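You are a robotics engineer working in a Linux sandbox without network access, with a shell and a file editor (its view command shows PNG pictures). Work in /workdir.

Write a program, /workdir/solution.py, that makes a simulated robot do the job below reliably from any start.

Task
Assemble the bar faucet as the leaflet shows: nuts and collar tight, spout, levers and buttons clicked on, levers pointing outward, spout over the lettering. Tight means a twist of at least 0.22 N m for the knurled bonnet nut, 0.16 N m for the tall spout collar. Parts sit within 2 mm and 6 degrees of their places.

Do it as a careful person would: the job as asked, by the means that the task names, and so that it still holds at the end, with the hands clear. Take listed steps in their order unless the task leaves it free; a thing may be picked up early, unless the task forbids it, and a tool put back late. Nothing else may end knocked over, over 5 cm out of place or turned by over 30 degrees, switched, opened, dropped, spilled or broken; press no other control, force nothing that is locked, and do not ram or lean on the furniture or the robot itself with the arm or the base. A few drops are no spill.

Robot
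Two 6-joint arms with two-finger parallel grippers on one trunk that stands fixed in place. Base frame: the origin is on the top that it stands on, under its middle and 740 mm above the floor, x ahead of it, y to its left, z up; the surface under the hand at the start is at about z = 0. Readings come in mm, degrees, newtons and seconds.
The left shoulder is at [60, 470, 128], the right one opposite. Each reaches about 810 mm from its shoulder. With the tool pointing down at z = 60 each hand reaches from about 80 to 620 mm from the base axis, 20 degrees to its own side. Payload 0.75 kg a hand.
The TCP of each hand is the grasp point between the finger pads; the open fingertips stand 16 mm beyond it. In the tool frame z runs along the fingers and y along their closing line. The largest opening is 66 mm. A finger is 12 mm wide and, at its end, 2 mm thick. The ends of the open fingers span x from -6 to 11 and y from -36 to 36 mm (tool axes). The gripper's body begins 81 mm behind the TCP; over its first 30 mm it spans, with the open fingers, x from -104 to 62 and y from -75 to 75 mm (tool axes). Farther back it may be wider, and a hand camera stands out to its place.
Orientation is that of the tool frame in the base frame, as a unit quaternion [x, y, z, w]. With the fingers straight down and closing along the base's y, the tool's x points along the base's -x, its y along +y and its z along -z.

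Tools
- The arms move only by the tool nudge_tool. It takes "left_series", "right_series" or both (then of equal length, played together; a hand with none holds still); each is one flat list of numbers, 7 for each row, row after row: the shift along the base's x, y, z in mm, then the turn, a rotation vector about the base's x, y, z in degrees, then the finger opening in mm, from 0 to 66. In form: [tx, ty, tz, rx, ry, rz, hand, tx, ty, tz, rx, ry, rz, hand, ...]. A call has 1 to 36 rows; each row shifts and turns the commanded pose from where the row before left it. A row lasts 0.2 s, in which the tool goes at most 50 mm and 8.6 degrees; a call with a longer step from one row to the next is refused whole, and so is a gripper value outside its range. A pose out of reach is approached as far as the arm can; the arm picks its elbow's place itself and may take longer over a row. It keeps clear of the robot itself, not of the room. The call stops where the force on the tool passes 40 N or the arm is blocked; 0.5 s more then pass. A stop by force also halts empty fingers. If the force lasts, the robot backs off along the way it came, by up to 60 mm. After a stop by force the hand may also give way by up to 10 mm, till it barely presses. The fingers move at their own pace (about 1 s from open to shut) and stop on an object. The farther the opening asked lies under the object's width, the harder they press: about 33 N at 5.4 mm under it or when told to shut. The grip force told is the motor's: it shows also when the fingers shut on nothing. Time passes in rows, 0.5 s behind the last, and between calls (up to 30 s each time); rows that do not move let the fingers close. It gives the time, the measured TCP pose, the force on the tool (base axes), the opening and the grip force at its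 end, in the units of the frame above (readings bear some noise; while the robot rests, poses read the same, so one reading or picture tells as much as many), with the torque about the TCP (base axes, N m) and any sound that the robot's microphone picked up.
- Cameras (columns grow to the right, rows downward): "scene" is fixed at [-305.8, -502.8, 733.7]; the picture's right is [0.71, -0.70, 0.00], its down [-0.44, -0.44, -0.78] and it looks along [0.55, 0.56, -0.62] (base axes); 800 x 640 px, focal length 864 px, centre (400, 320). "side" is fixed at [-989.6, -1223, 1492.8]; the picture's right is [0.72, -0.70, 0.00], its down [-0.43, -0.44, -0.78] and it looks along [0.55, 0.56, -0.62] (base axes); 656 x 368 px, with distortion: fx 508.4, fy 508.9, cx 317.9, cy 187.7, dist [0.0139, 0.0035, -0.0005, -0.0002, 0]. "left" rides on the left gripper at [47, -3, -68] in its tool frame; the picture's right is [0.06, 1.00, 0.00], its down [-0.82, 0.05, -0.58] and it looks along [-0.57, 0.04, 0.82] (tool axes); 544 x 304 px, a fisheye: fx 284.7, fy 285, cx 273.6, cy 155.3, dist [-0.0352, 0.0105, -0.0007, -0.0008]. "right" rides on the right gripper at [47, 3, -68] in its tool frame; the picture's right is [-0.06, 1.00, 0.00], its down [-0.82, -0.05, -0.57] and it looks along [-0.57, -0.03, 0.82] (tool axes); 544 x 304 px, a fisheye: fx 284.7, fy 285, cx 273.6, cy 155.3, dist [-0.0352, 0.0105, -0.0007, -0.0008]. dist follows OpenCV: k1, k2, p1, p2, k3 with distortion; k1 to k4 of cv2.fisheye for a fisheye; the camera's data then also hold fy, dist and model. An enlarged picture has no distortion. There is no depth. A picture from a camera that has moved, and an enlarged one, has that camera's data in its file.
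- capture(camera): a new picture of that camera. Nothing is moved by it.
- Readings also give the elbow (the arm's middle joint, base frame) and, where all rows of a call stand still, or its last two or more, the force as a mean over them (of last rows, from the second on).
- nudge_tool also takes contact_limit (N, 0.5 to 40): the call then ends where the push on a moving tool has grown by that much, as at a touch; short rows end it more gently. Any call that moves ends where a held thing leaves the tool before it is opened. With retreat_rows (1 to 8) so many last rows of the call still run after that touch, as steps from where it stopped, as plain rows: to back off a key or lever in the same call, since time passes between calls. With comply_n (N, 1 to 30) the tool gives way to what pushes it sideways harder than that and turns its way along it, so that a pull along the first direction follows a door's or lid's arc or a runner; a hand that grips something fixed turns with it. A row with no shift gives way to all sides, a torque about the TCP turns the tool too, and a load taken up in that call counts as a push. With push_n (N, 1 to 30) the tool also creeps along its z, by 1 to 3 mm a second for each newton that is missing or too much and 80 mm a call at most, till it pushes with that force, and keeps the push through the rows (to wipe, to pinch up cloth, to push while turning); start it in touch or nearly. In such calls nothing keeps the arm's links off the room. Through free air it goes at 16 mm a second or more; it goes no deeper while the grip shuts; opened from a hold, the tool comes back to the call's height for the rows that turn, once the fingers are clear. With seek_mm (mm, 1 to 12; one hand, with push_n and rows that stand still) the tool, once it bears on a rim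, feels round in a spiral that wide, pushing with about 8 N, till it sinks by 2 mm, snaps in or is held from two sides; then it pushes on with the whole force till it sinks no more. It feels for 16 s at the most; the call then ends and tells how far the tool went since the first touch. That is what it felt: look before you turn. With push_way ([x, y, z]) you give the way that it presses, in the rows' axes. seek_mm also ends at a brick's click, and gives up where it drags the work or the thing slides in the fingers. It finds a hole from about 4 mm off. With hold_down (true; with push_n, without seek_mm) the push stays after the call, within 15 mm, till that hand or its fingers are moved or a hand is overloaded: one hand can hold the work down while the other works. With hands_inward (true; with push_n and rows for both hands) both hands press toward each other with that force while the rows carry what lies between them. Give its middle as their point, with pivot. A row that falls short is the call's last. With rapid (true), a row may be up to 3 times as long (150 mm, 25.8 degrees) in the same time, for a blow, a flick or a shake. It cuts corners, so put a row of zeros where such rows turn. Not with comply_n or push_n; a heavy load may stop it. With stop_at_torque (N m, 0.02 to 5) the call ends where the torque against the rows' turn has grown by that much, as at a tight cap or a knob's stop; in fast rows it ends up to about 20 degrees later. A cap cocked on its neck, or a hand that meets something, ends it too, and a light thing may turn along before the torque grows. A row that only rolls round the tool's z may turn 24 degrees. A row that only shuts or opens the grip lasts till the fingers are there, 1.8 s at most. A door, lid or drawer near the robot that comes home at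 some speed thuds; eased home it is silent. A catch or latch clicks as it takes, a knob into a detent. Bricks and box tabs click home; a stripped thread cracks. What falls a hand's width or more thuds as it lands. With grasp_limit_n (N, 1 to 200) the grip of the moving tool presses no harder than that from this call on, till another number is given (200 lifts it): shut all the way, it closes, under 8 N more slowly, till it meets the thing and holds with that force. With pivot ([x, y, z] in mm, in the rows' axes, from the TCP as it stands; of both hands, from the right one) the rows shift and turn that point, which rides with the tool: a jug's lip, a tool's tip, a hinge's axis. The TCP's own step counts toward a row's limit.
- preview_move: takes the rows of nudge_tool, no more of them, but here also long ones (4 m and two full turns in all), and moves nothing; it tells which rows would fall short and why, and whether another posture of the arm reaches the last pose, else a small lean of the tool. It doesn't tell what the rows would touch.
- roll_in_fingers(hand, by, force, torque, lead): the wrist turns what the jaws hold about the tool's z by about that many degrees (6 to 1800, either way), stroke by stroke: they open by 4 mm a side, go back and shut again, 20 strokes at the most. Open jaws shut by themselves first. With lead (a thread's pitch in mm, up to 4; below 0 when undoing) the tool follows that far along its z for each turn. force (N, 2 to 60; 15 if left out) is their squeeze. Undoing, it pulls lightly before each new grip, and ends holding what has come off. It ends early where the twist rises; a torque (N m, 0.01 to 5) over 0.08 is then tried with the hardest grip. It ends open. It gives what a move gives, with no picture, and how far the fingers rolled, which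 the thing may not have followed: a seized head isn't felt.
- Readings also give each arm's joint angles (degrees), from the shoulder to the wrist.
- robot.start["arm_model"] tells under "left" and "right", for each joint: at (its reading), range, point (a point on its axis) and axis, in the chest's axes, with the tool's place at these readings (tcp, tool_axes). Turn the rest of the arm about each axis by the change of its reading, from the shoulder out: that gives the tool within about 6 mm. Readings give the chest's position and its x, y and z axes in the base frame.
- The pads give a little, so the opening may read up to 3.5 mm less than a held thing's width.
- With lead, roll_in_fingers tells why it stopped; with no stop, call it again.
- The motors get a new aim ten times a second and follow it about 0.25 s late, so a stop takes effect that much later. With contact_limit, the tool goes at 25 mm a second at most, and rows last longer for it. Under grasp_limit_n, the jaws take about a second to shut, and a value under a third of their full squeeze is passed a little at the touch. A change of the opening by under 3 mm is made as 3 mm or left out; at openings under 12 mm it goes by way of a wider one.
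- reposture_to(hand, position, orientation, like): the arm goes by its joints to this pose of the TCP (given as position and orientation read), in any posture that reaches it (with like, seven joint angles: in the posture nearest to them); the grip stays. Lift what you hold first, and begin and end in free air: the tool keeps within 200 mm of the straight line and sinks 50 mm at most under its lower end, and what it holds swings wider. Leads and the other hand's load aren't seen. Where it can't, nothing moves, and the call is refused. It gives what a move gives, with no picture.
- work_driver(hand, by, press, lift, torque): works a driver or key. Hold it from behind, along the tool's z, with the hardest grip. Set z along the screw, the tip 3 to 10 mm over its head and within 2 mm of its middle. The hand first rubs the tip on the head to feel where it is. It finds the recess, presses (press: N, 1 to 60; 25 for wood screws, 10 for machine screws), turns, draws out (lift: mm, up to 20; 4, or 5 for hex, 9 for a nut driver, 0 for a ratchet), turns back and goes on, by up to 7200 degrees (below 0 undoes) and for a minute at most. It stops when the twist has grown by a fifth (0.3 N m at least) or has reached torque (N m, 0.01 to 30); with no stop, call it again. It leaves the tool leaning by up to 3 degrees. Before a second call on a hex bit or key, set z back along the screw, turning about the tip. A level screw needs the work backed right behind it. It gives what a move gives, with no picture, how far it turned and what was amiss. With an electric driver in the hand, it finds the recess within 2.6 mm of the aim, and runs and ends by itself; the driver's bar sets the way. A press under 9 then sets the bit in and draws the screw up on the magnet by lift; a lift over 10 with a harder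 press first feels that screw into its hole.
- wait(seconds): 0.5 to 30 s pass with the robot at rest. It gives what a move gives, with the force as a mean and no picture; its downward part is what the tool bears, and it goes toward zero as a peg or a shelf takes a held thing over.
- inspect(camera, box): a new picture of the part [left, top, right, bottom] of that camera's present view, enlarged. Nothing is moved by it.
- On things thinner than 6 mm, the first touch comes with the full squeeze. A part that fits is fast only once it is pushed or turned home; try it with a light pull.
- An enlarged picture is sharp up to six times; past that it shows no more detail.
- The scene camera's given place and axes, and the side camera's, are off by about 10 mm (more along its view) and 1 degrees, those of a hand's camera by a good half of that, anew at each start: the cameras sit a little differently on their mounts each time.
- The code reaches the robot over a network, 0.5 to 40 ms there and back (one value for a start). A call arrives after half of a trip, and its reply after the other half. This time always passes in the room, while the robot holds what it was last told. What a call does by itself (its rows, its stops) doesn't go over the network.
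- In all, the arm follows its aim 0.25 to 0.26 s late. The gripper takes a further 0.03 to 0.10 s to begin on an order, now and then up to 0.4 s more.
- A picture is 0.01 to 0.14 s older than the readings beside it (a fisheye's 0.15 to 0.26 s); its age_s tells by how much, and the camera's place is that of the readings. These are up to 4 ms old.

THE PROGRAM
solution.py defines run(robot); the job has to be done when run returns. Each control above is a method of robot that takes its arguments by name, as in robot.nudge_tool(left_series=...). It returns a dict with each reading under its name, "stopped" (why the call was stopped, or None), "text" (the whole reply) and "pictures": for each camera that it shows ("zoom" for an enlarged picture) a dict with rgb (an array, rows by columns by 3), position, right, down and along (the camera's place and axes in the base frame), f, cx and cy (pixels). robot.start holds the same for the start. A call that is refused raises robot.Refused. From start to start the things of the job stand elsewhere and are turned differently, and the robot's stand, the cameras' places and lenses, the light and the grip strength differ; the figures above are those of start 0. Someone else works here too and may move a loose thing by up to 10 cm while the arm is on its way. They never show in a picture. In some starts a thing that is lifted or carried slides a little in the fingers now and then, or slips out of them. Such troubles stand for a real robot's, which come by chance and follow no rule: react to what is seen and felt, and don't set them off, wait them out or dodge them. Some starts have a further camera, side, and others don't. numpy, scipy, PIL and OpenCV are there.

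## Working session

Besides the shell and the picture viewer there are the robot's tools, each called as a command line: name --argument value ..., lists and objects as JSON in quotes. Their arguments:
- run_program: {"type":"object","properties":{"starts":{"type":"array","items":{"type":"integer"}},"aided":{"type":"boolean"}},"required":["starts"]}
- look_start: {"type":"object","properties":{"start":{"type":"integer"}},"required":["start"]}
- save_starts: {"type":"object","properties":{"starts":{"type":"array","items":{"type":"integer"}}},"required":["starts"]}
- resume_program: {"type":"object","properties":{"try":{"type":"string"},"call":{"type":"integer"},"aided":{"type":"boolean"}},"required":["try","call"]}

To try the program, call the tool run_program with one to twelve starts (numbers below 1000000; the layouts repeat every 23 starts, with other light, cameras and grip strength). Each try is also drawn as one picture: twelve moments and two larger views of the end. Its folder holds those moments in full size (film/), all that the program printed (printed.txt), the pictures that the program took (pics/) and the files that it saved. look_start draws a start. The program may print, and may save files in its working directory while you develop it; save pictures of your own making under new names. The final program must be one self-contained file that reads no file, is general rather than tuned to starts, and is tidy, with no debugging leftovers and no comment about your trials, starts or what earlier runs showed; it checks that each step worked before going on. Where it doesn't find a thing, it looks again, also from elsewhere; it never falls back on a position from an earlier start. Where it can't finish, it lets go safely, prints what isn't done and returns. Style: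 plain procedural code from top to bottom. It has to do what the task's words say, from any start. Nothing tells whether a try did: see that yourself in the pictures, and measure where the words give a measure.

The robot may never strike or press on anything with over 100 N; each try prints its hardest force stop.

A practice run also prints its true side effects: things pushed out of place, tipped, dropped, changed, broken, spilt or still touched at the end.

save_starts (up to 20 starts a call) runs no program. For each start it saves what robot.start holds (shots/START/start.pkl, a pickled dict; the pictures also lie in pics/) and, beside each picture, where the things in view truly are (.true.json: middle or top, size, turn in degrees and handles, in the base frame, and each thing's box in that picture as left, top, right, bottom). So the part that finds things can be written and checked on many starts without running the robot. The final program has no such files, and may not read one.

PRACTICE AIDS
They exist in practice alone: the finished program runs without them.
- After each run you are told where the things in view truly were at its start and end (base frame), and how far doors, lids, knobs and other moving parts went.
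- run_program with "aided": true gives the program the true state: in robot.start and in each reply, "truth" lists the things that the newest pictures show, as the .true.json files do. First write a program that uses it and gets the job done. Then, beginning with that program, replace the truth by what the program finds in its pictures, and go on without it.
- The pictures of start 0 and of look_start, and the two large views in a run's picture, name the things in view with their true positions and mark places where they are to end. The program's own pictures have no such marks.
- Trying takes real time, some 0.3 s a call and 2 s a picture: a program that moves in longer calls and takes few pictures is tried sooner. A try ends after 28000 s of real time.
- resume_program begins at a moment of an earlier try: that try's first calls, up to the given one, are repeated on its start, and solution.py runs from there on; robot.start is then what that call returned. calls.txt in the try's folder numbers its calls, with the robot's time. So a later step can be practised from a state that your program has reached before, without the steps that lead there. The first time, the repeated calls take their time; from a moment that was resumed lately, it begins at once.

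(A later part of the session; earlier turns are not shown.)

run_program --starts '[0,5,7]'

```text
start 0: the program ran to its end; ended at 916 s after 616 calls; force stops 0; side effects: none; picture: runs/030_start0/film.png
truly, at the start (base frame, mm): brass tap body middle [248.0, 7.0, 36.0], turned -88.0 degrees; chrome deck cover middle [385.0, 316.0, 18.0], turned 154.0 degrees; seat seal middle [196.0, 168.0, 15.0], turned 162.0 degrees; seat seal middle [324.0, 412.0, 5.0], turned 70.0 degrees; seat seal middle [429.0, 202.0, 5.0], turned 35.0 degrees; valve cartridge middle [263.0, 320.0, 33.0], turned -92.0 degrees; valve cartridge middle [151.0, -26.0, 23.0], turned 173.0 degrees; knurled bonnet nut middle [394.0, 91.0, 16.0], turned -113.0 degrees; knurled bonnet nut middle [290.0, -369.0, 21.0], turned 11.0 degrees; tall spout collar middle [325.0, -207.0, 28.0], turned 54.0 degrees; red banded lever middle [260.0, -202.0, 24.0], turned -90.0 degrees; blue banded lever middle [193.0, -230.0, 24.0], turned -5.0 degrees; index button middle [380.0, -165.0, 16.0], turned -90.0 degrees; index button middle [380.0, -225.0, 16.0], turned -90.0 degrees; gooseneck spout middle [325.0, -310.0, 100.0], turned -90.0 degrees; spout parts board middle [285.0, -240.0, 27.0], turned -90.0 degrees
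truly, at the end (base frame, mm): brass tap body middle [248.0, 8.0, 36.0], turned -87.0 degrees; chrome deck cover middle [248.0, 8.0, 44.0], turned 93.0 degrees; seat seal middle [247.0, 8.0, 51.0], turned -57.0 degrees; valve cartridge middle [245.0, 59.0, 80.0], turned -134.0 degrees; valve cartridge middle [250.0, -43.0, 80.0], turned -140.0 degrees; knurled bonnet nut middle [437.0, 178.0, 16.0], turned -114.0 degrees; knurled bonnet nut middle [245.0, 59.0, 70.0], turned -58.0 degrees; tall spout collar middle [323.0, -205.0, 28.0], turned 138.0 degrees; red banded lever middle [260.0, -202.0, 24.0], turned -90.0 degrees; blue banded lever middle [193.0, -230.0, 24.0], turned -5.0 degrees; index button middle [380.0, -165.0, 16.0], turned -90.0 degrees; index button middle [380.0, -225.0, 16.0], turned -90.0 degrees; gooseneck spout middle [325.0, -310.0, 100.0], turned -90.0 degrees; valve parts board middle [272.0, 274.0, 5.0], turned -92.0 degrees; spout parts board middle [285.0, -240.0, 27.0], turned -90.0 degrees; leaflet middle [568.0, -3.0, 133.0], turned -91.0 degrees
#296 seal0: the seal does not go on
#446 nut1: the nut is no longer there
#477 nut1: the tap body is not where it was
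#608 nut-1: the right arm has no room to look there
#612 nut-1: the right arm has no room to look there
#616 nut-1: the right arm has no room to look there
 = succeeds(carry_out, job, spot)
                ~~~~~~~~^^^^^^^^^^^^^^^^^^^^^^
  File "solution.py", line 2001, in succeeds
    if LOG.troubles>globals().get('MAX_TROUBLES',14): raise KeyboardInterrupt
                                                      ^^^^^^^^^^^^^^^^^^^^^^^
KeyboardInterrupt

calls 616 pics 257 real 1055 cpu 200

start 5: the program ran to its end; ended at 1392 s after 956 calls; force stops 0; side effects: none; picture: runs/030_start5/film.png
truly, at the start (base frame, mm): brass tap body middle [289.0, -30.0, 36.0], turned -94.0 degrees; chrome deck cover middle [408.0, 286.0, 18.0], turned 12.0 degrees; seat seal middle [39.0, 163.0, 5.0], turned -63.0 degrees; seat seal middle [363.0, 205.0, 15.0], turned -74.0 degrees; seat seal middle [96.0, 144.0, 5.0], turned -64.0 degrees; valve cartridge middle [281.0, 260.0, 33.0], turned -89.0 degrees; valve cartridge middle [133.0, 319.0, 23.0], turned -15.0 degrees; knurled bonnet nut middle [173.0, -247.0, 26.0], turned -48.0 degrees; knurled bonnet nut middle [141.0, -186.0, 21.0], turned 172.0 degrees; tall spout collar middle [458.0, -302.0, 18.0], turned 89.0 degrees; red banded lever middle [260.0, -252.0, 24.0], turned -90.0 degrees; blue banded lever middle [460.0, -380.0, 14.0], turned -32.0 degrees; index button middle [380.0, -215.0, 16.0], turned -90.0 degrees; index button middle [380.0, -275.0, 16.0], turned -90.0 degrees; gooseneck spout middle [325.0, -360.0, 100.0], turned -90.0 degrees; valve parts board middle [292.0, 215.0, 5.0], turned -89.0 degrees
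truly, at the end (base frame, mm): brass tap body middle [287.0, -28.0, 36.0], turned -93.0 degrees; chrome deck cover middle [286.0, -28.0, 44.0], turned -93.0 degrees; seat seal middle [286.0, -29.0, 51.0], turned -45.0 degrees; valve cartridge middle [289.0, 22.0, 80.0], turned -106.0 degrees; valve cartridge middle [283.0, -79.0, 80.0], turned 132.0 degrees; knurled bonnet nut middle [284.0, -79.0, 70.0], turned -64.0 degrees; knurled bonnet nut middle [290.0, 22.0, 70.0], turned 50.0 degrees; tall spout collar middle [287.0, -28.0, 76.0], turned -86.0 degrees; red banded lever middle [291.0, 47.0, 101.0], turned -93.0 degrees; blue banded lever middle [282.0, -104.0, 101.0], turned -94.0 degrees; index button middle [290.0, 22.0, 116.0], turned -63.0 degrees; index button middle [284.0, -79.0, 116.0], turned -63.0 degrees; gooseneck spout middle [246.0, -24.0, 146.0], turned -96.0 degrees; spout parts board middle [285.0, -290.0, 27.0], turned -90.0 degrees; valve parts board middle [292.0, 215.0, 5.0], turned -89.0 degrees; leaflet middle [565.0, -4.0, 133.0], turned -89.0 degrees
solution.py:507: RuntimeWarning: overflow encountered in square
  return (1 / (1 + (edge_distances(view)[direction, cells[..., 1], cells[..., 0]] / slack) ** 2)).mean(-1)
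#210 seal1: the seal is no longer there
#719 leve1: the lever slipped out of the fingers
The faucet is assembled.
calls 956 pics 352 real 1521 cpu 270

start 7: the program ran to its end; ended at 1388 s after 933 calls; force stops 0; side effects: none; picture: runs/030_start7/film.png
truly, at the start (base frame, mm): brass tap body middle [261.0, -42.0, 36.0], turned -92.0 degrees; chrome deck cover middle [370.0, 276.0, 18.0], turned 98.0 degrees; seat seal middle [141.0, 46.0, 5.0], turned 112.0 degrees; seat seal middle [434.0, -41.0, 5.0], turned 103.0 degrees; seat seal middle [105.0, 144.0, 5.0], turned 26.0 degrees; valve cartridge middle [299.0, 275.0, 33.0], turned -94.0 degrees; valve cartridge middle [256.0, 295.0, 33.0], turned -11.0 degrees; knurled bonnet nut middle [255.0, 131.0, 26.0], turned 147.0 degrees; knurled bonnet nut middle [417.0, -142.0, 16.0], turned 106.0 degrees; tall spout collar middle [231.0, -457.0, 18.0], turned -47.0 degrees; red banded lever middle [260.0, -252.0, 24.0], turned -90.0 degrees; blue banded lever middle [98.0, -310.0, 14.0], turned -136.0 degrees; index button middle [380.0, -215.0, 16.0], turned -90.0 degrees; index button middle [380.0, -275.0, 16.0], turned -90.0 degrees; gooseneck spout middle [325.0, -360.0, 100.0], turned -90.0 degrees; spout parts board middle [285.0, -290.0, 27.0], turned -90.0 degrees
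truly, at the end (base frame, mm): brass tap body middle [259.0, -40.0, 36.0], turned -92.0 degrees; chrome deck cover middle [260.0, -41.0, 44.0], turned 88.0 degrees; seat seal middle [259.0, -40.0, 51.0], turned 89.0 degrees; seat seal middle [258.0, -91.0, 51.0], turned 25.0 degrees; seat seal middle [260.0, 10.0, 51.0], turned 61.0 degrees; valve cartridge middle [261.0, 10.0, 80.0], turned -114.0 degrees; valve cartridge middle [258.0, -91.0, 80.0], turned 17.0 degrees; knurled bonnet nut middle [261.0, 10.0, 70.0], turned 131.0 degrees; knurled bonnet nut middle [258.0, -91.0, 70.0], turned 94.0 degrees; tall spout collar middle [259.0, -40.0, 76.0], turned 82.0 degrees; red banded lever middle [261.0, 35.0, 101.0], turned -91.0 degrees; blue banded lever middle [257.0, -116.0, 101.0], turned -92.0 degrees; index button middle [261.0, 10.0, 116.0], turned -62.0 degrees; index button middle [258.0, -91.0, 116.0], turned -63.0 degrees; gooseneck spout middle [327.0, -344.0, 100.0], turned -109.0 degrees; spout parts board middle [285.0, -290.0, 27.0], turned -90.0 degrees
#870 spou0: there is no room to grip the spout
#882 spou0: there is no room to grip the spout
#894 spou0: there is no room to grip the spout
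#907 spou0: there is no room to grip the spout
#920 spou0: there is no room to grip the spout
#933 spou0: there is no room to grip the spout
 = succeeds(carry_out, job, spot)
                ~~~~~~~~^^^^^^^^^^^^^^^^^^^^^^
  File "solution.py", line 2001, in succeeds
    if LOG.troubles>globals().get('MAX_TROUBLES',14): raise KeyboardInterrupt
                                                      ^^^^^^^^^^^^^^^^^^^^^^^
KeyboardInterrupt

calls 933 pics 357 real 1495 cpu 256
```

```bash
cd /workdir; cat > lg <<'EOF'
#!/bin/bash
# ./lg run first last : the trace between two calls, without routine lines
awk -v a=$2 -v b=$3 '{n=substr($1,2)+0; if($1!~/^#/) n=last; last=n; if(n>=a&&n<=b) print}' /workdir/runs/$1/log.txt | grep -v -E "identify at.*None|-> find [0-9]|take_hold (left|right)| fetch |bring_over (left|right)|leave_on|put_on" | sed -e 's/  */ /g; s/\[ /[/g; s/ cpu 0\.[0-9]//' | cut -c1-${4:-170}
EOF
chmod +x lg; ./lg 030_start0 255 330
```

```text
#256 v148 -> take_hold w 17.0 tq [-0.4 -2.1 -0.5 -0.1 0. -0. ]
#258 v149 fit seal 0.55 n51 moved [0.1 0.7 0.5 -0.3 0.3 0. ]
#258 v149 -> sight_held True [3.9 -0.3 10.9] z [0.1 0. -10. ]
#260 v150 fit seal 0.52 n49 moved [-0.1 0.1 0.1 -0. 0.2 -0. ]
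#260 v150 -> sight_held True [4.1 -0.3 10.8] z [0.1 0. -10. ]
#261 v151 fit asm 0.63 n255 moved [-0. 0.2 -0.1 -0. 0. 0. ]
#261 v151 -> sight_body [245.6 11.2 72.1] tilt 0 yaw 3
#264 v152 fit seal 0.53 n49 moved [-0. 0.1 0.1 0.1 0.3 -0. ]
#264 v152 -> sight_held True [4.2 -0.3 10.7] z [0. 0.1 -10. ]
#266 v152 -> bring_over [-0. 0.2 4.6] tilt 0 yaw 45
#268 v152 -> sink [-0.1 0.2 4.6] tilt 0 yaw 45 w 16.8 tq [0.1 -4.8 -3.2 0.1 0.6 -0. ]
#270 v153 fit seal 0.55 n49 moved [-0. -0.1 -0.1 -0.2 0. -0. ]
#270 v153 -> sight_held True [4.1 -0.3 10.8] z [0.1 0.1 -10. ]
#272 v154 fit seal 0.57 n50 moved [0. -0. -0.1 -0. -0. 0. ]
#272 v154 -> sight_held True [4.1 -0.3 10.8] z [0.1 0.1 -10. ]
#273 v155 fit asm 0.62 n260 moved [-0. -0.1 -0.1 -0. 0. -0. ]
#273 v155 -> sight_body [245.5 11.1 72.1] tilt 0 yaw 3
#277 v156 fit seal 0.51 n50 moved [-0. 0.1 0.1 0.1 -0. 0. ]
#277 v156 -> sight_held True [4.2 -0.3 10.7] z [0. 0.1 -10. ]
#278 v156 -> bring_over [-0.5 -0.1 7.7] tilt 0 yaw 45
#281 v156 -> sink [0.7 -1.6 4.9] tilt 0 yaw 45 w 16.8 tq [0.4 -2.7 -1.7 0.1 0.5 -0. ]
#283 v157 fit seal 0.53 n51 moved [0. -0.1 -0.1 -0.2 -0.1 0. ]
#283 v157 -> sight_held True [4.1 -0.3 10.9] z [0.1 0.1 -10. ]
#285 v158 fit seal 0.53 n51 moved [0. 0. 0.1 0.1 0.1 -0. ]
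#285 v158 -> sight_held True [4.1 -0.3 10.8] z [0.1 0.1 -10. ]
#286 v159 fit asm 0.62 n258 moved [0.1 0.1 0.1 0. 0. -0. ]
#286 v159 -> sight_body [245.7 11.3 72.2] tilt 0 yaw 3
#289 v160 fit seal 0.47 n49 moved [-0. 0. 0.1 0.1 0.1 -0. ]
#289 v160 -> sight_held True [4.1 -0.3 10.7] z [0. 0.1 -10. ]
#291 v160 -> bring_over [-0.2 0.2 8.1] tilt 0 yaw 45
#294 v160 -> sink [0.4 -1.4 4.4] tilt 1 yaw 45 w 16.8 tq [0.5 -2.8 -1.4 -0.1 -0.2 0. ]
#296 v161 fit seal 0.55 n50 moved [-0. -0. -0.1 -0. 0. -0. ]
#296 v161 -> sight_held True [4.1 -0.3 10.8] z [0.1 0.1 -10. ]
#296 v161 recover 
#296 v161 free_hand left
#297 v161 free_hand right
#297 v161 regain_body right
#301 v163 fit asm 0.68 n543 moved [-0.2 0.3 0.1 -0.2 -0.2 0.1]
#301 v163 put_away left
#303 v164 fit seal 0.55 n50 moved [0.1 -0. -0.1 0.1 -0.3 0. ]
#303 v164 -> sight_held True [4. -0.3 10.9] z [0.1 0.1 -10. ]
#303 v164 set_down left [423.7 207.6 4.5] tilt 1 yaw -0
#305 v165 fit seal 0.53 n50 moved [0. 0. 0.1 0.2 -0.2 0. ]
#305 v165 -> sight_held True [4. -0.3 10.8] z [0.1 0.1 -10. ]
#311 v165 carry_out <seal 0>
#311 v165 -> plan_for plan left cost 17 slant 0 place False cpu 5.2
#311 v165 examine left ( seal [424.1 207.7 4.5] tilt 1 yaw -0 m3.2)
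#313 v166 -> identify at [424.1 207.7] ( seal [424.5 206.7 5.1] tilt 1 yaw 0 m2.5) cpu 1.3
#317 v170 -> examine ( seal [424.5 206.7 5.1] tilt 1 yaw 0 m2.5) cpu 5.2
#317 v170 -> plan_for plan left cost 17 slant 0 place False cpu 3.3
#317 v170 pick left ( seal [424.5 206.7 5.1] tilt 1 yaw 0 m2.5) [2.9 1.6 14.5] tilt 180 yaw -150
#320 v171 fit seal 0.64 n74 moved [-0.2 0.9 -0.5 -0.6 0.6 0. ]
#324 v172 fit seal 0.62 n74 moved [-0.1 -0. 0.4 -0.2 0.1 0. ]
#327 v172 -> take_hold w 16.8 tq [0.2 -2.5 -2.1 -0. 0.3 -0. ]
#329 v173 fit seal 0.67 n51 moved [0.6 0.1 0.1 -0.1 -0.3 -0. ]
#329 v173 -> sight_held True [2.4 -0.3 12.1] z [0.1 0.1 -10. ]
```

```bash
cd /workdir; ./lg 030_start0 425 620
```

```text
#426 v209 fit cartridge 0.54 n74 moved [0.5 0.9 -1.8 -1.3 0.6 0. ]
#426 v209 -> sight_held True [1.2 -0. 12.1] z [-0.4 0.1 -10. ]
#427 v210 fit asm 0.61 n205 moved [0.2 0.2 0.6 -0.1 0.2 -0.1]
#427 v210 -> sight_body [245.8 11.4 72.6] tilt 0 yaw 3
#431 v211 fit cartridge 0.55 n73 moved [-0. -0.1 0.2 0.1 -0.2 0. ]
#431 v211 -> sight_held True [1.3 -0. 11.9] z [-0.4 0.1 -10. ]
#432 v211 -> bring_over [0.3 -50.8 26.9] tilt 1 yaw 45
#435 v211 -> sink [0.4 -51. 8.1] tilt 0 yaw 45 w 10.9 tq [-0.8 -1.8 -2.1 0.1 0.3 -0. ]
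#437 v211 check <cartridge -1> right
#438 v212 fit asm 0.56 n380 moved [-0.2 0.1 -0.2 0. -0.4 -0.2]
#438 v212 -> sight_body [245.5 11.5 72.5] tilt 0 yaw 2
#439 v213 fit asm 0.59 n98 moved [-0.4 -0.4 1.3 0.3 -0.2 0. ]
#439 v213 -> check_part [-0.4 -51.2 9.3] tilt 0 yaw 45
#439 v213 carry_out <nut 1>
#439 v213 -> plan_for plan left cost 14 slant 0 place False cpu 4.3
#439 v213 examine left ( nut [390.3 95.9 14.8] tilt 1 yaw 0 m5.4)
#442 v214 -> identify at [390.3 95.9] ( nut [390.6 96.7 15.1] tilt 1 yaw -0 m4.5) cpu 1.0
#444 v216 -> examine ( nut [390.6 96.7 15.1] tilt 1 yaw -0 m4.5) cpu 2.5
#444 v216 -> plan_for plan left cost 14 slant 0 place False cpu 3.1
#444 v216 pick left ( nut [390.6 96.7 15.1] tilt 1 yaw -0 m4.5) [2.3 -2.3 14. ] tilt 180 yaw 135
#446 v217 fit nut 0.06 n89 moved [-0.7 6.1 -0.1 -0.5 0.5 0. ]
#446 v217 TROUBLE the nut is no longer there @ carry_out/fetch/pick/take_hold/sight_part
#446 v217 recover 
#446 v217 free_hand left
#447 v217 free_hand right
#447 v217 regain_body left
#450 v219 fit asm 0.65 n702 moved [-0. -0.5 -0.4 -0. 0. 0.2]
#450 v219 carry_out <nut 1>
#450 v219 -> plan_for plan right cost 39 slant 15 place False cpu 1.0
#450 v219 examine right ( nut [290.9 -364.5 21.4] tilt 19 yaw -0 m4.3)
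#453 v220 -> identify at [290.9 -364.5] ( nut [292.1 -365.1 22.2] tilt 19 yaw 0 m5.2) cpu 1.6
#459 v225 fit nut 0.78 n55 moved [0. -0.1 -0.1 -0.4 -0.7 -0.2]
#459 v225 -> examine ( nut [292. -365.2 22.5] tilt 19 yaw -0 m5.2) cpu 7.4
#459 v225 -> plan_for plan right cost 38 slant 15 place False cpu 1.1
#459 v225 pick right ( nut [292. -365.2 22.5] tilt 19 yaw -0 m5.2) [-0. -6.3 12.7] tilt 165 yaw 90
#462 v226 fit nut 0.63 n84 moved [0.9 -2. -0.4 0.5 -0.3 -0.4]
#466 v227 fit nut 0.63 n80 moved [0.5 -0.4 -0.4 -0.2 0.2 0.1]
#470 v227 -> take_hold w 33.3 tq [0. -0.8 -2.1 -0.1 0.3 -0.1]
#472 v228 fit nut 0.67 n59 moved [-0.1 -0.1 0.8 0.5 -0.3 0.1]
#472 v228 -> sight_held True [3.4 -0.1 12. ] z [2.5 -0.1 -9.7]
#476 v229 fit nut 0.65 n59 moved [0. -0.1 -0.1 -0.5 -0.4 0.4]
#476 v229 -> sight_held True [3.4 -0. 12.1] z [2.5 -0.2 -9.7]
#477 v230 fit asm 0.68 n88 moved [-0.1 -0.7 1.1 0.1 -0.1 0. ]
#477 v230 fit asm 0.70 n86 moved [-0.1 -0.8 1.2 0. -0.1 0. ]
#477 v230 recover 
#477 v230 free_hand left
#477 v230 free_hand right
#478 v230 regain_body left
#483 v232 fit asm 0.65 n699 moved [-0.1 0.1 0.2 0. -0. 0. ]
#483 v232 put_away right
#485 v233 fit nut 0.56 n57 moved [0.5 0. -0.2 -0.3 -1. -0.4]
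#485 v233 -> sight_held True [2.9 -0. 12.3] z [2.7 -0.1 -9.6]
#485 v233 set_down right [293.2 -367.5 21.9] tilt 19 yaw -0
#487 v234 fit nut 0.65 n59 moved [-0.1 0.1 0.3 0.8 0.4 -0.1]
#487 v234 -> sight_held True [3.2 -0.1 12.1] z [2.6 -0. -9.7]
#495 v234 carry_out <nut 1>
#495 v234 -> plan_for plan right cost 39 slant 15 place False cpu 1.2
#495 v234 examine right ( nut [293.6 -367.3 21.9] tilt 19 yaw -0 m5.2)
#497 v235 -> identify at [293.6 -367.3] ( nut [292.4 -365.2 22.4] tilt 19 yaw -0 m5.1) cpu 1.5
#503 v240 fit nut 0.80 n64 moved [-0.4 0.2 -0.3 -1.1 0.8 0.2]
#503 v240 -> examine ( nut [292.3 -365.2 23. ] tilt 19 yaw -0 m5.1) cpu 7.3
#503 v240 -> plan_for plan right cost 38 slant 15 place False cpu 1.0
#503 v240 pick right ( nut [292.3 -365.2 23. ] tilt 19 yaw -0 m5.1) [-0.2 -6.3 12.7] tilt 165 yaw 88
#506 v241 fit nut 0.65 n85 moved [1. -1.7 -0.3 1.2 -0.3 -0.3]
#510 v242 fit nut 0.64 n79 moved [0.2 -0.4 -0.2 -0.2 -0. -0. ]
#514 v242 -> take_hold w 33.2 tq [-0.6 -1.7 -2.2 -0.1 0.3 -0.1]
#516 v243 fit nut 0.64 n60 moved [0.1 0. 0.2 0.2 0.2 -0. ]
#516 v243 -> sight_held True [4. 0.1 13.5] z [2.5 0. -9.7]
#520 v244 fit nut 0.68 n58 moved [0.6 0.6 -4.5 -0.1 0. 0.1]
#520 v244 -> sight_held True [3.7 0. 18. ] z [2.6 0. -9.7]
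#521 v245 fit asm 0.69 n95 moved [-0.3 -0.9 0.8 0. -0.1 0.1]
#521 v245 -> sight_body [245.1 10.2 73.1] tilt 0 yaw 3
#523 v246 fit nut 0.64 n58 moved [-0. 0. -0. 0.2 0.1 -0.1]
#523 v246 -> sight_held True [3.7 0. 18.1] z [2.6 0.1 -9.7]
#524 v246 -> bring_over [0.4 51.3 50.8] tilt 0 yaw -60 cpu 1.6
#532 v246 -> sink [-0.2 51.4 2.2] tilt 0 yaw -60 w 33.2 tq [0.1 -2.1 -2. 0. 0.3 -0. ]
#534 v246 check <nut 1> right
#535 v247 fit asm 0.56 n334 moved [-0.6 0.5 -0.6 -0. -0.2 -0.1]
#535 v247 -> sight_body [244.6 10.7 72.4] tilt 1 yaw 3
#536 v248 fit asm 0.66 n71 moved [-0.7 0.1 -3. -0.1 -0.1 -0. ]
#536 v248 -> check_part [-0.7 51. -0.4] tilt 0 yaw -60
#536 v248 screw_down <nut 1>
#536 v248 stand_over <nut 1> [0.5 0. 12. ] 4.5 48
#540 v249 fit asm 0.59 n550 moved [0.7 0.2 0. -0.2 0.3 0. ]
#540 v249 -> sight_body [245.3 10.9 72.4] tilt 0 yaw 3
#545 v250 fit asm 0.59 n255 moved [-0.9 0.5 -0.3 0. 0.1 0. ]
#545 v250 -> sight_body [244.4 11.4 72.1] tilt 0 yaw 3
#551 v250 -> stroke False turned 325
#555 v251 fit asm 0.59 n257 moved [0.2 0.3 0.2 -0. -0. 0.1]
#555 v251 -> sight_body [244.5 11.7 72.3] tilt 0 yaw 3
#558 v251 -> stroke False turned 649
#562 v252 fit asm 0.59 n257 moved [-0.3 -0. -0.1 0. 0. 0.1]
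#562 v252 -> sight_body [244.3 11.6 72.2] tilt 0 yaw 3
#566 v252 -> stroke False turned 973
#570 v253 fit asm 0.57 n255 moved [-0.3 0.4 -0.1 -0. 0. 0.1]
#570 v253 -> sight_body [244. 12. 72.1] tilt 0 yaw 3
#574 v253 !! stopped in row 22 (left hand): the torque grew by the amount asked
#602 v253 -> stroke True turned 1112
#605 v253 check <nut 1> left
#606 v254 fit asm 0.65 n431 moved [0.9 -0.2 -0. 0.1 0.1 -0. ]
#606 v254 -> sight_body [244.9 11.8 72.1] tilt 0 yaw 3
#607 v255 fit asm 0.70 n86 moved [-0.1 0.1 -0.9 0.5 0.5 0. ]
#607 v255 -> check_part [-0.1 50.9 -2.9] tilt 1 yaw -60
#607 v255 carry_out <nut -1>
#607 v255 -> plan_for None
#607 v255 examine right ( nut [576.9 -596.6 17.9] tilt 90 yaw -180 m2.7)
#608 v255 TROUBLE the right arm has no room to look there @ carry_out/fetch/examine/viewpoint
#608 v255 recover 
#608 v255 free_hand left
#608 v255 free_hand right
#608 v255 regain_body left
#611 v257 fit asm 0.65 n665 moved [-0.1 -0.2 -0.1 0.1 -0.1 -0.1]
#611 v257 carry_out <nut -1>
#611 v257 -> plan_for None
#611 v257 examine right ( nut [576.9 -596.6 17.9] tilt 90 yaw -180 m2.7)
#612 v257 TROUBLE the right arm has no room to look there @ carry_out/fetch/examine/viewpoint
#612 v257 recover 
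#612 v257 free_hand left
#612 v257 free_hand right
#612 v257 regain_body left
#615 v259 fit asm 0.65 n668 moved [-0.1 0. 0. -0. -0. 0. ]
#615 v259 carry_out <nut -1>
#615 v259 -> plan_for None
#615 v259 examine right ( nut [576.9 -596.6 17.9] tilt 90 yaw -180 m2.7)
#616 v259 TROUBLE the right arm has no room to look there @ carry_out/fetch/examine/viewpoint
```

```bash
cd /workdir; ./lg 030_start7 850 885; grep -n "spout" runs/030_start7/log.txt | head -4 | cut -c1-200; grep -h '!!' runs/030_start*/log.txt | cut -d' ' -f3- | sed 's/^ *//' | sed 's/row [0-9]*/row/' | sort | uniq -c; ./lg 030_start5 700 760
```

```text
#850 v311 fit asm 0.61 n490 moved [0.7 0.3 1. 0. -0.1 -0. ]
#850 v311 -> sight_body [262.2 -44.8 72.3] tilt 0 yaw -2
#851 v312 fit asm 0.74 n24 moved [-0.5 -0.1 0.4 0.1 0.1 0. ]
#851 v312 -> check_part [-0.5 -50.9 44.4] tilt 0 yaw 30
#851 v312 click_on <button -1>
#851 v312 stand_over <button -1> [3.5 0. 15. ] 51 0
#853 v313 fit asm 0.61 n430 moved [-0.7 -0.5 -1.7 -0.1 0.1 0.1]
#853 v313 -> sight_body [261.5 -45.3 70.5] tilt 0 yaw -2
#858 v313 !! heard: snap
#859 v313 -> press_home True tip [0.1 -51.5 51.1]
#861 v313 check <button -1> right
#862 v314 fit asm 0.60 n741 moved [0.1 0.4 1.3 0.1 -0.1 -0.1]
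#862 v314 -> sight_body [261.6 -45. 71.9] tilt 0 yaw -2
#863 v315 fit asm 0.74 n22 moved [0.2 -0.1 -0. 0.1 0.2 -0. ]
#863 v315 -> check_part [0.2 -50.9 44. ] tilt 0 yaw 30
#863 v315 carry_out <spout 0>
#863 v315 -> plan_for None
#863 v315 examine right ( spout [367.9 -366.4 53.2] tilt 2 yaw -7 minf)
#865 v316 fit spout 0.57 n183 moved [1.2 1.8 -0.7 -1.9 -0.9 -12.5]
#870 v320 fit spout 0.59 n140 moved [-0.2 -0.7 0.2 0.2 -0.2 -0.9]
#870 v320 -> examine ( spout [368.9 -365. 53. ] tilt 3 yaw -20 minf) cpu 2.0
#870 v320 -> plan_for None
#870 v320 TROUBLE there is no room to grip the spout @ carry_out/fetch
#870 v320 recover 
#870 v320 free_hand left
#870 v320 free_hand right
#870 v320 regain_body right
#874 v322 fit asm 0.65 n792 moved [-0.5 0.3 0. -0. -0.1 0.1]
#874 v322 carry_out <spout 0>
#874 v322 -> plan_for None
#874 v322 examine right ( spout [368.9 -365. 53. ] tilt 3 yaw -20 minf)
#876 v323 fit spout 0.51 n162 moved [0.8 0.1 -1.8 0.3 0.7 -0.1]
#882 v328 fit spout 0.55 n163 moved [-1.2 -0.2 1.4 -0.5 -0.6 0.6]
#882 v328 -> examine ( spout [368.8 -365.1 52.7] tilt 4 yaw -19 minf) cpu 2.5
#882 v328 -> plan_for None
#882 v328 TROUBLE there is no room to grip the spout @ carry_out/fetch
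#882 v328 recover 
#882 v328 free_hand left
#882 v328 free_hand right
#882 v328 regain_body left
7:#82 v46    find_spout  [     ] [ ]
8:#82 v46    -> find_spout [( spout [ 367.9 -366.4   53.2] tilt 2 yaw -7 minf)] boards [311.1 224.8  10. ] tilt 0 yaw -5 [ 285.4 -295.4   10. ] tilt 0 yaw -1 cpu 1.1
73:      ( spout [ 367.9 -366.4   53.2] tilt 2 yaw -7 minf) cpu 53.0
647:#863 v315  carry_out  <spout 0>
      9 !! heard: snap
      3 !! stopped in row (left hand): the torque grew by the amount asked
      1 !! stopped in row (right hand): the held thing left the tool
      4 !! stopped in row (right hand): the torque grew by the amount asked
#700 v262 fit asm 0.52 n140 moved [0.3 0. -0.1 -0.1 -0.2 0. ]
#700 v262 -> check_part [0.3 0. 4.3] tilt 0 yaw -180
#700 v262 carry_out <lever 1>
#700 v262 -> plan_for plan right cost 17 slant 0 place False cpu 1.1
#700 v262 examine right (red lever [272.2 -275.8 24.6] tilt 0 yaw 90 m5.7)
#702 v263 -> identify at [272.2 -275.8] (red lever [271.9 -275.4 25.1] tilt 0 yaw 90 m5.5) cpu 1.8
#706 v267 -> examine (red lever [271.9 -275.4 25.1] tilt 0 yaw 90 m5.5) cpu 6.6
#706 v267 -> plan_for plan right cost 17 slant 0 place False
#706 v267 pick right (red lever [271.9 -275.4 25.1] tilt 0 yaw 90 m5.5) [3.1 -1.1 12. ] tilt 180 yaw 160
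#708 v268 fit lever 0.68 n117 moved [-0.3 -0.2 -0. -0.1 0.3 -0.1]
#712 v269 fit lever 0.68 n118 moved [-0.2 0.1 -0. -0. -0.3 0. ]
#716 v269 -> take_hold w 26.9 tq [-0.6 -2.2 -0.7 0. -0.1 0. ]
#718 v270 fit lever 0.65 n91 moved [0. 0.1 -0.1 -0.1 -0.1 -0. ]
#718 v270 -> sight_held True [3.8 0. 11.1] z [-0. 0. -10.]
#719 v270 !! stopped in row 14 (right hand): the held thing left the tool
#719 v270 recover 
#719 v270 free_hand left
#719 v270 free_hand right
#720 v270 regain_body right
#723 v272 fit asm 0.62 n679 moved [-0.2 0.1 -0.3 0. -0.1 0.1]
#723 v272 carry_out <lever 1>
#731 v278 -> identify at [244. -184.] (red lever [263.3 -195.5 30.5] tilt 30 yaw -41 m3.3) cpu 2.2
#731 v278 -> plan_for plan right cost 30 slant 0 place False cpu 1.0
#731 v278 examine right (red lever [263.3 -195.5 30.5] tilt 30 yaw -41 m3.3)
#733 v279 -> identify at [263.3 -195.5] (red lever [263. -195.9 29.9] tilt 31 yaw 76 m4.2) cpu 2.1
#740 v285 fit lever 0.62 n120 moved [-0.2 1. -0.2 0.4 0. 0.1]
#740 v285 -> examine (red lever [262.5 -195.3 28.5] tilt 30 yaw 76 m4.2) cpu 8.7
#740 v285 -> plan_for plan right cost 34 slant 15 place False
#740 v285 pick right (red lever [262.5 -195.3 28.5] tilt 30 yaw 76 m4.2) [0.1 0.1 12.4] tilt 165 yaw -140
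#742 v286 fit lever 0.64 n106 moved [0.3 0.3 0.5 -0.2 0.5 0.4]
#746 v287 fit lever 0.63 n111 moved [0.2 -0.4 0.6 0. -0.1 -0.1]
#749 v287 -> take_hold w 26.9 tq [-0.2 -2.3 -2.9 -0.2 0.3 0. ]
#751 v288 fit lever 0.65 n72 moved [0. 0.2 0.1 0.2 -0. 0.3]
#751 v288 -> sight_held True [2. -0.1 12.3] z [-2.6 0. -9.7]
#753 v289 fit lever 0.64 n73 moved [-0.1 0.1 -0.1 0.1 0.3 -0.2]
#753 v289 -> sight_held True [1.9 -0. 12.4] z [-2.5 -0. -9.7]
#754 v290 fit asm 0.62 n314 moved [0.2 -0.5 0.1 0.1 0.2 0.1]
#754 v290 -> sight_body [296.2 -26.8 71.7] tilt 0 yaw -3
#757 v291 fit lever 0.62 n71 moved [0.1 -0. 0. 0.1 0.1 0.4]
#757 v291 -> sight_held True [1.9 -0.1 12.3] z [-2.5 -0. -9.7]
#758 v291 -> bring_over [-0.3 50.6 49.2] tilt 0 yaw 90
```

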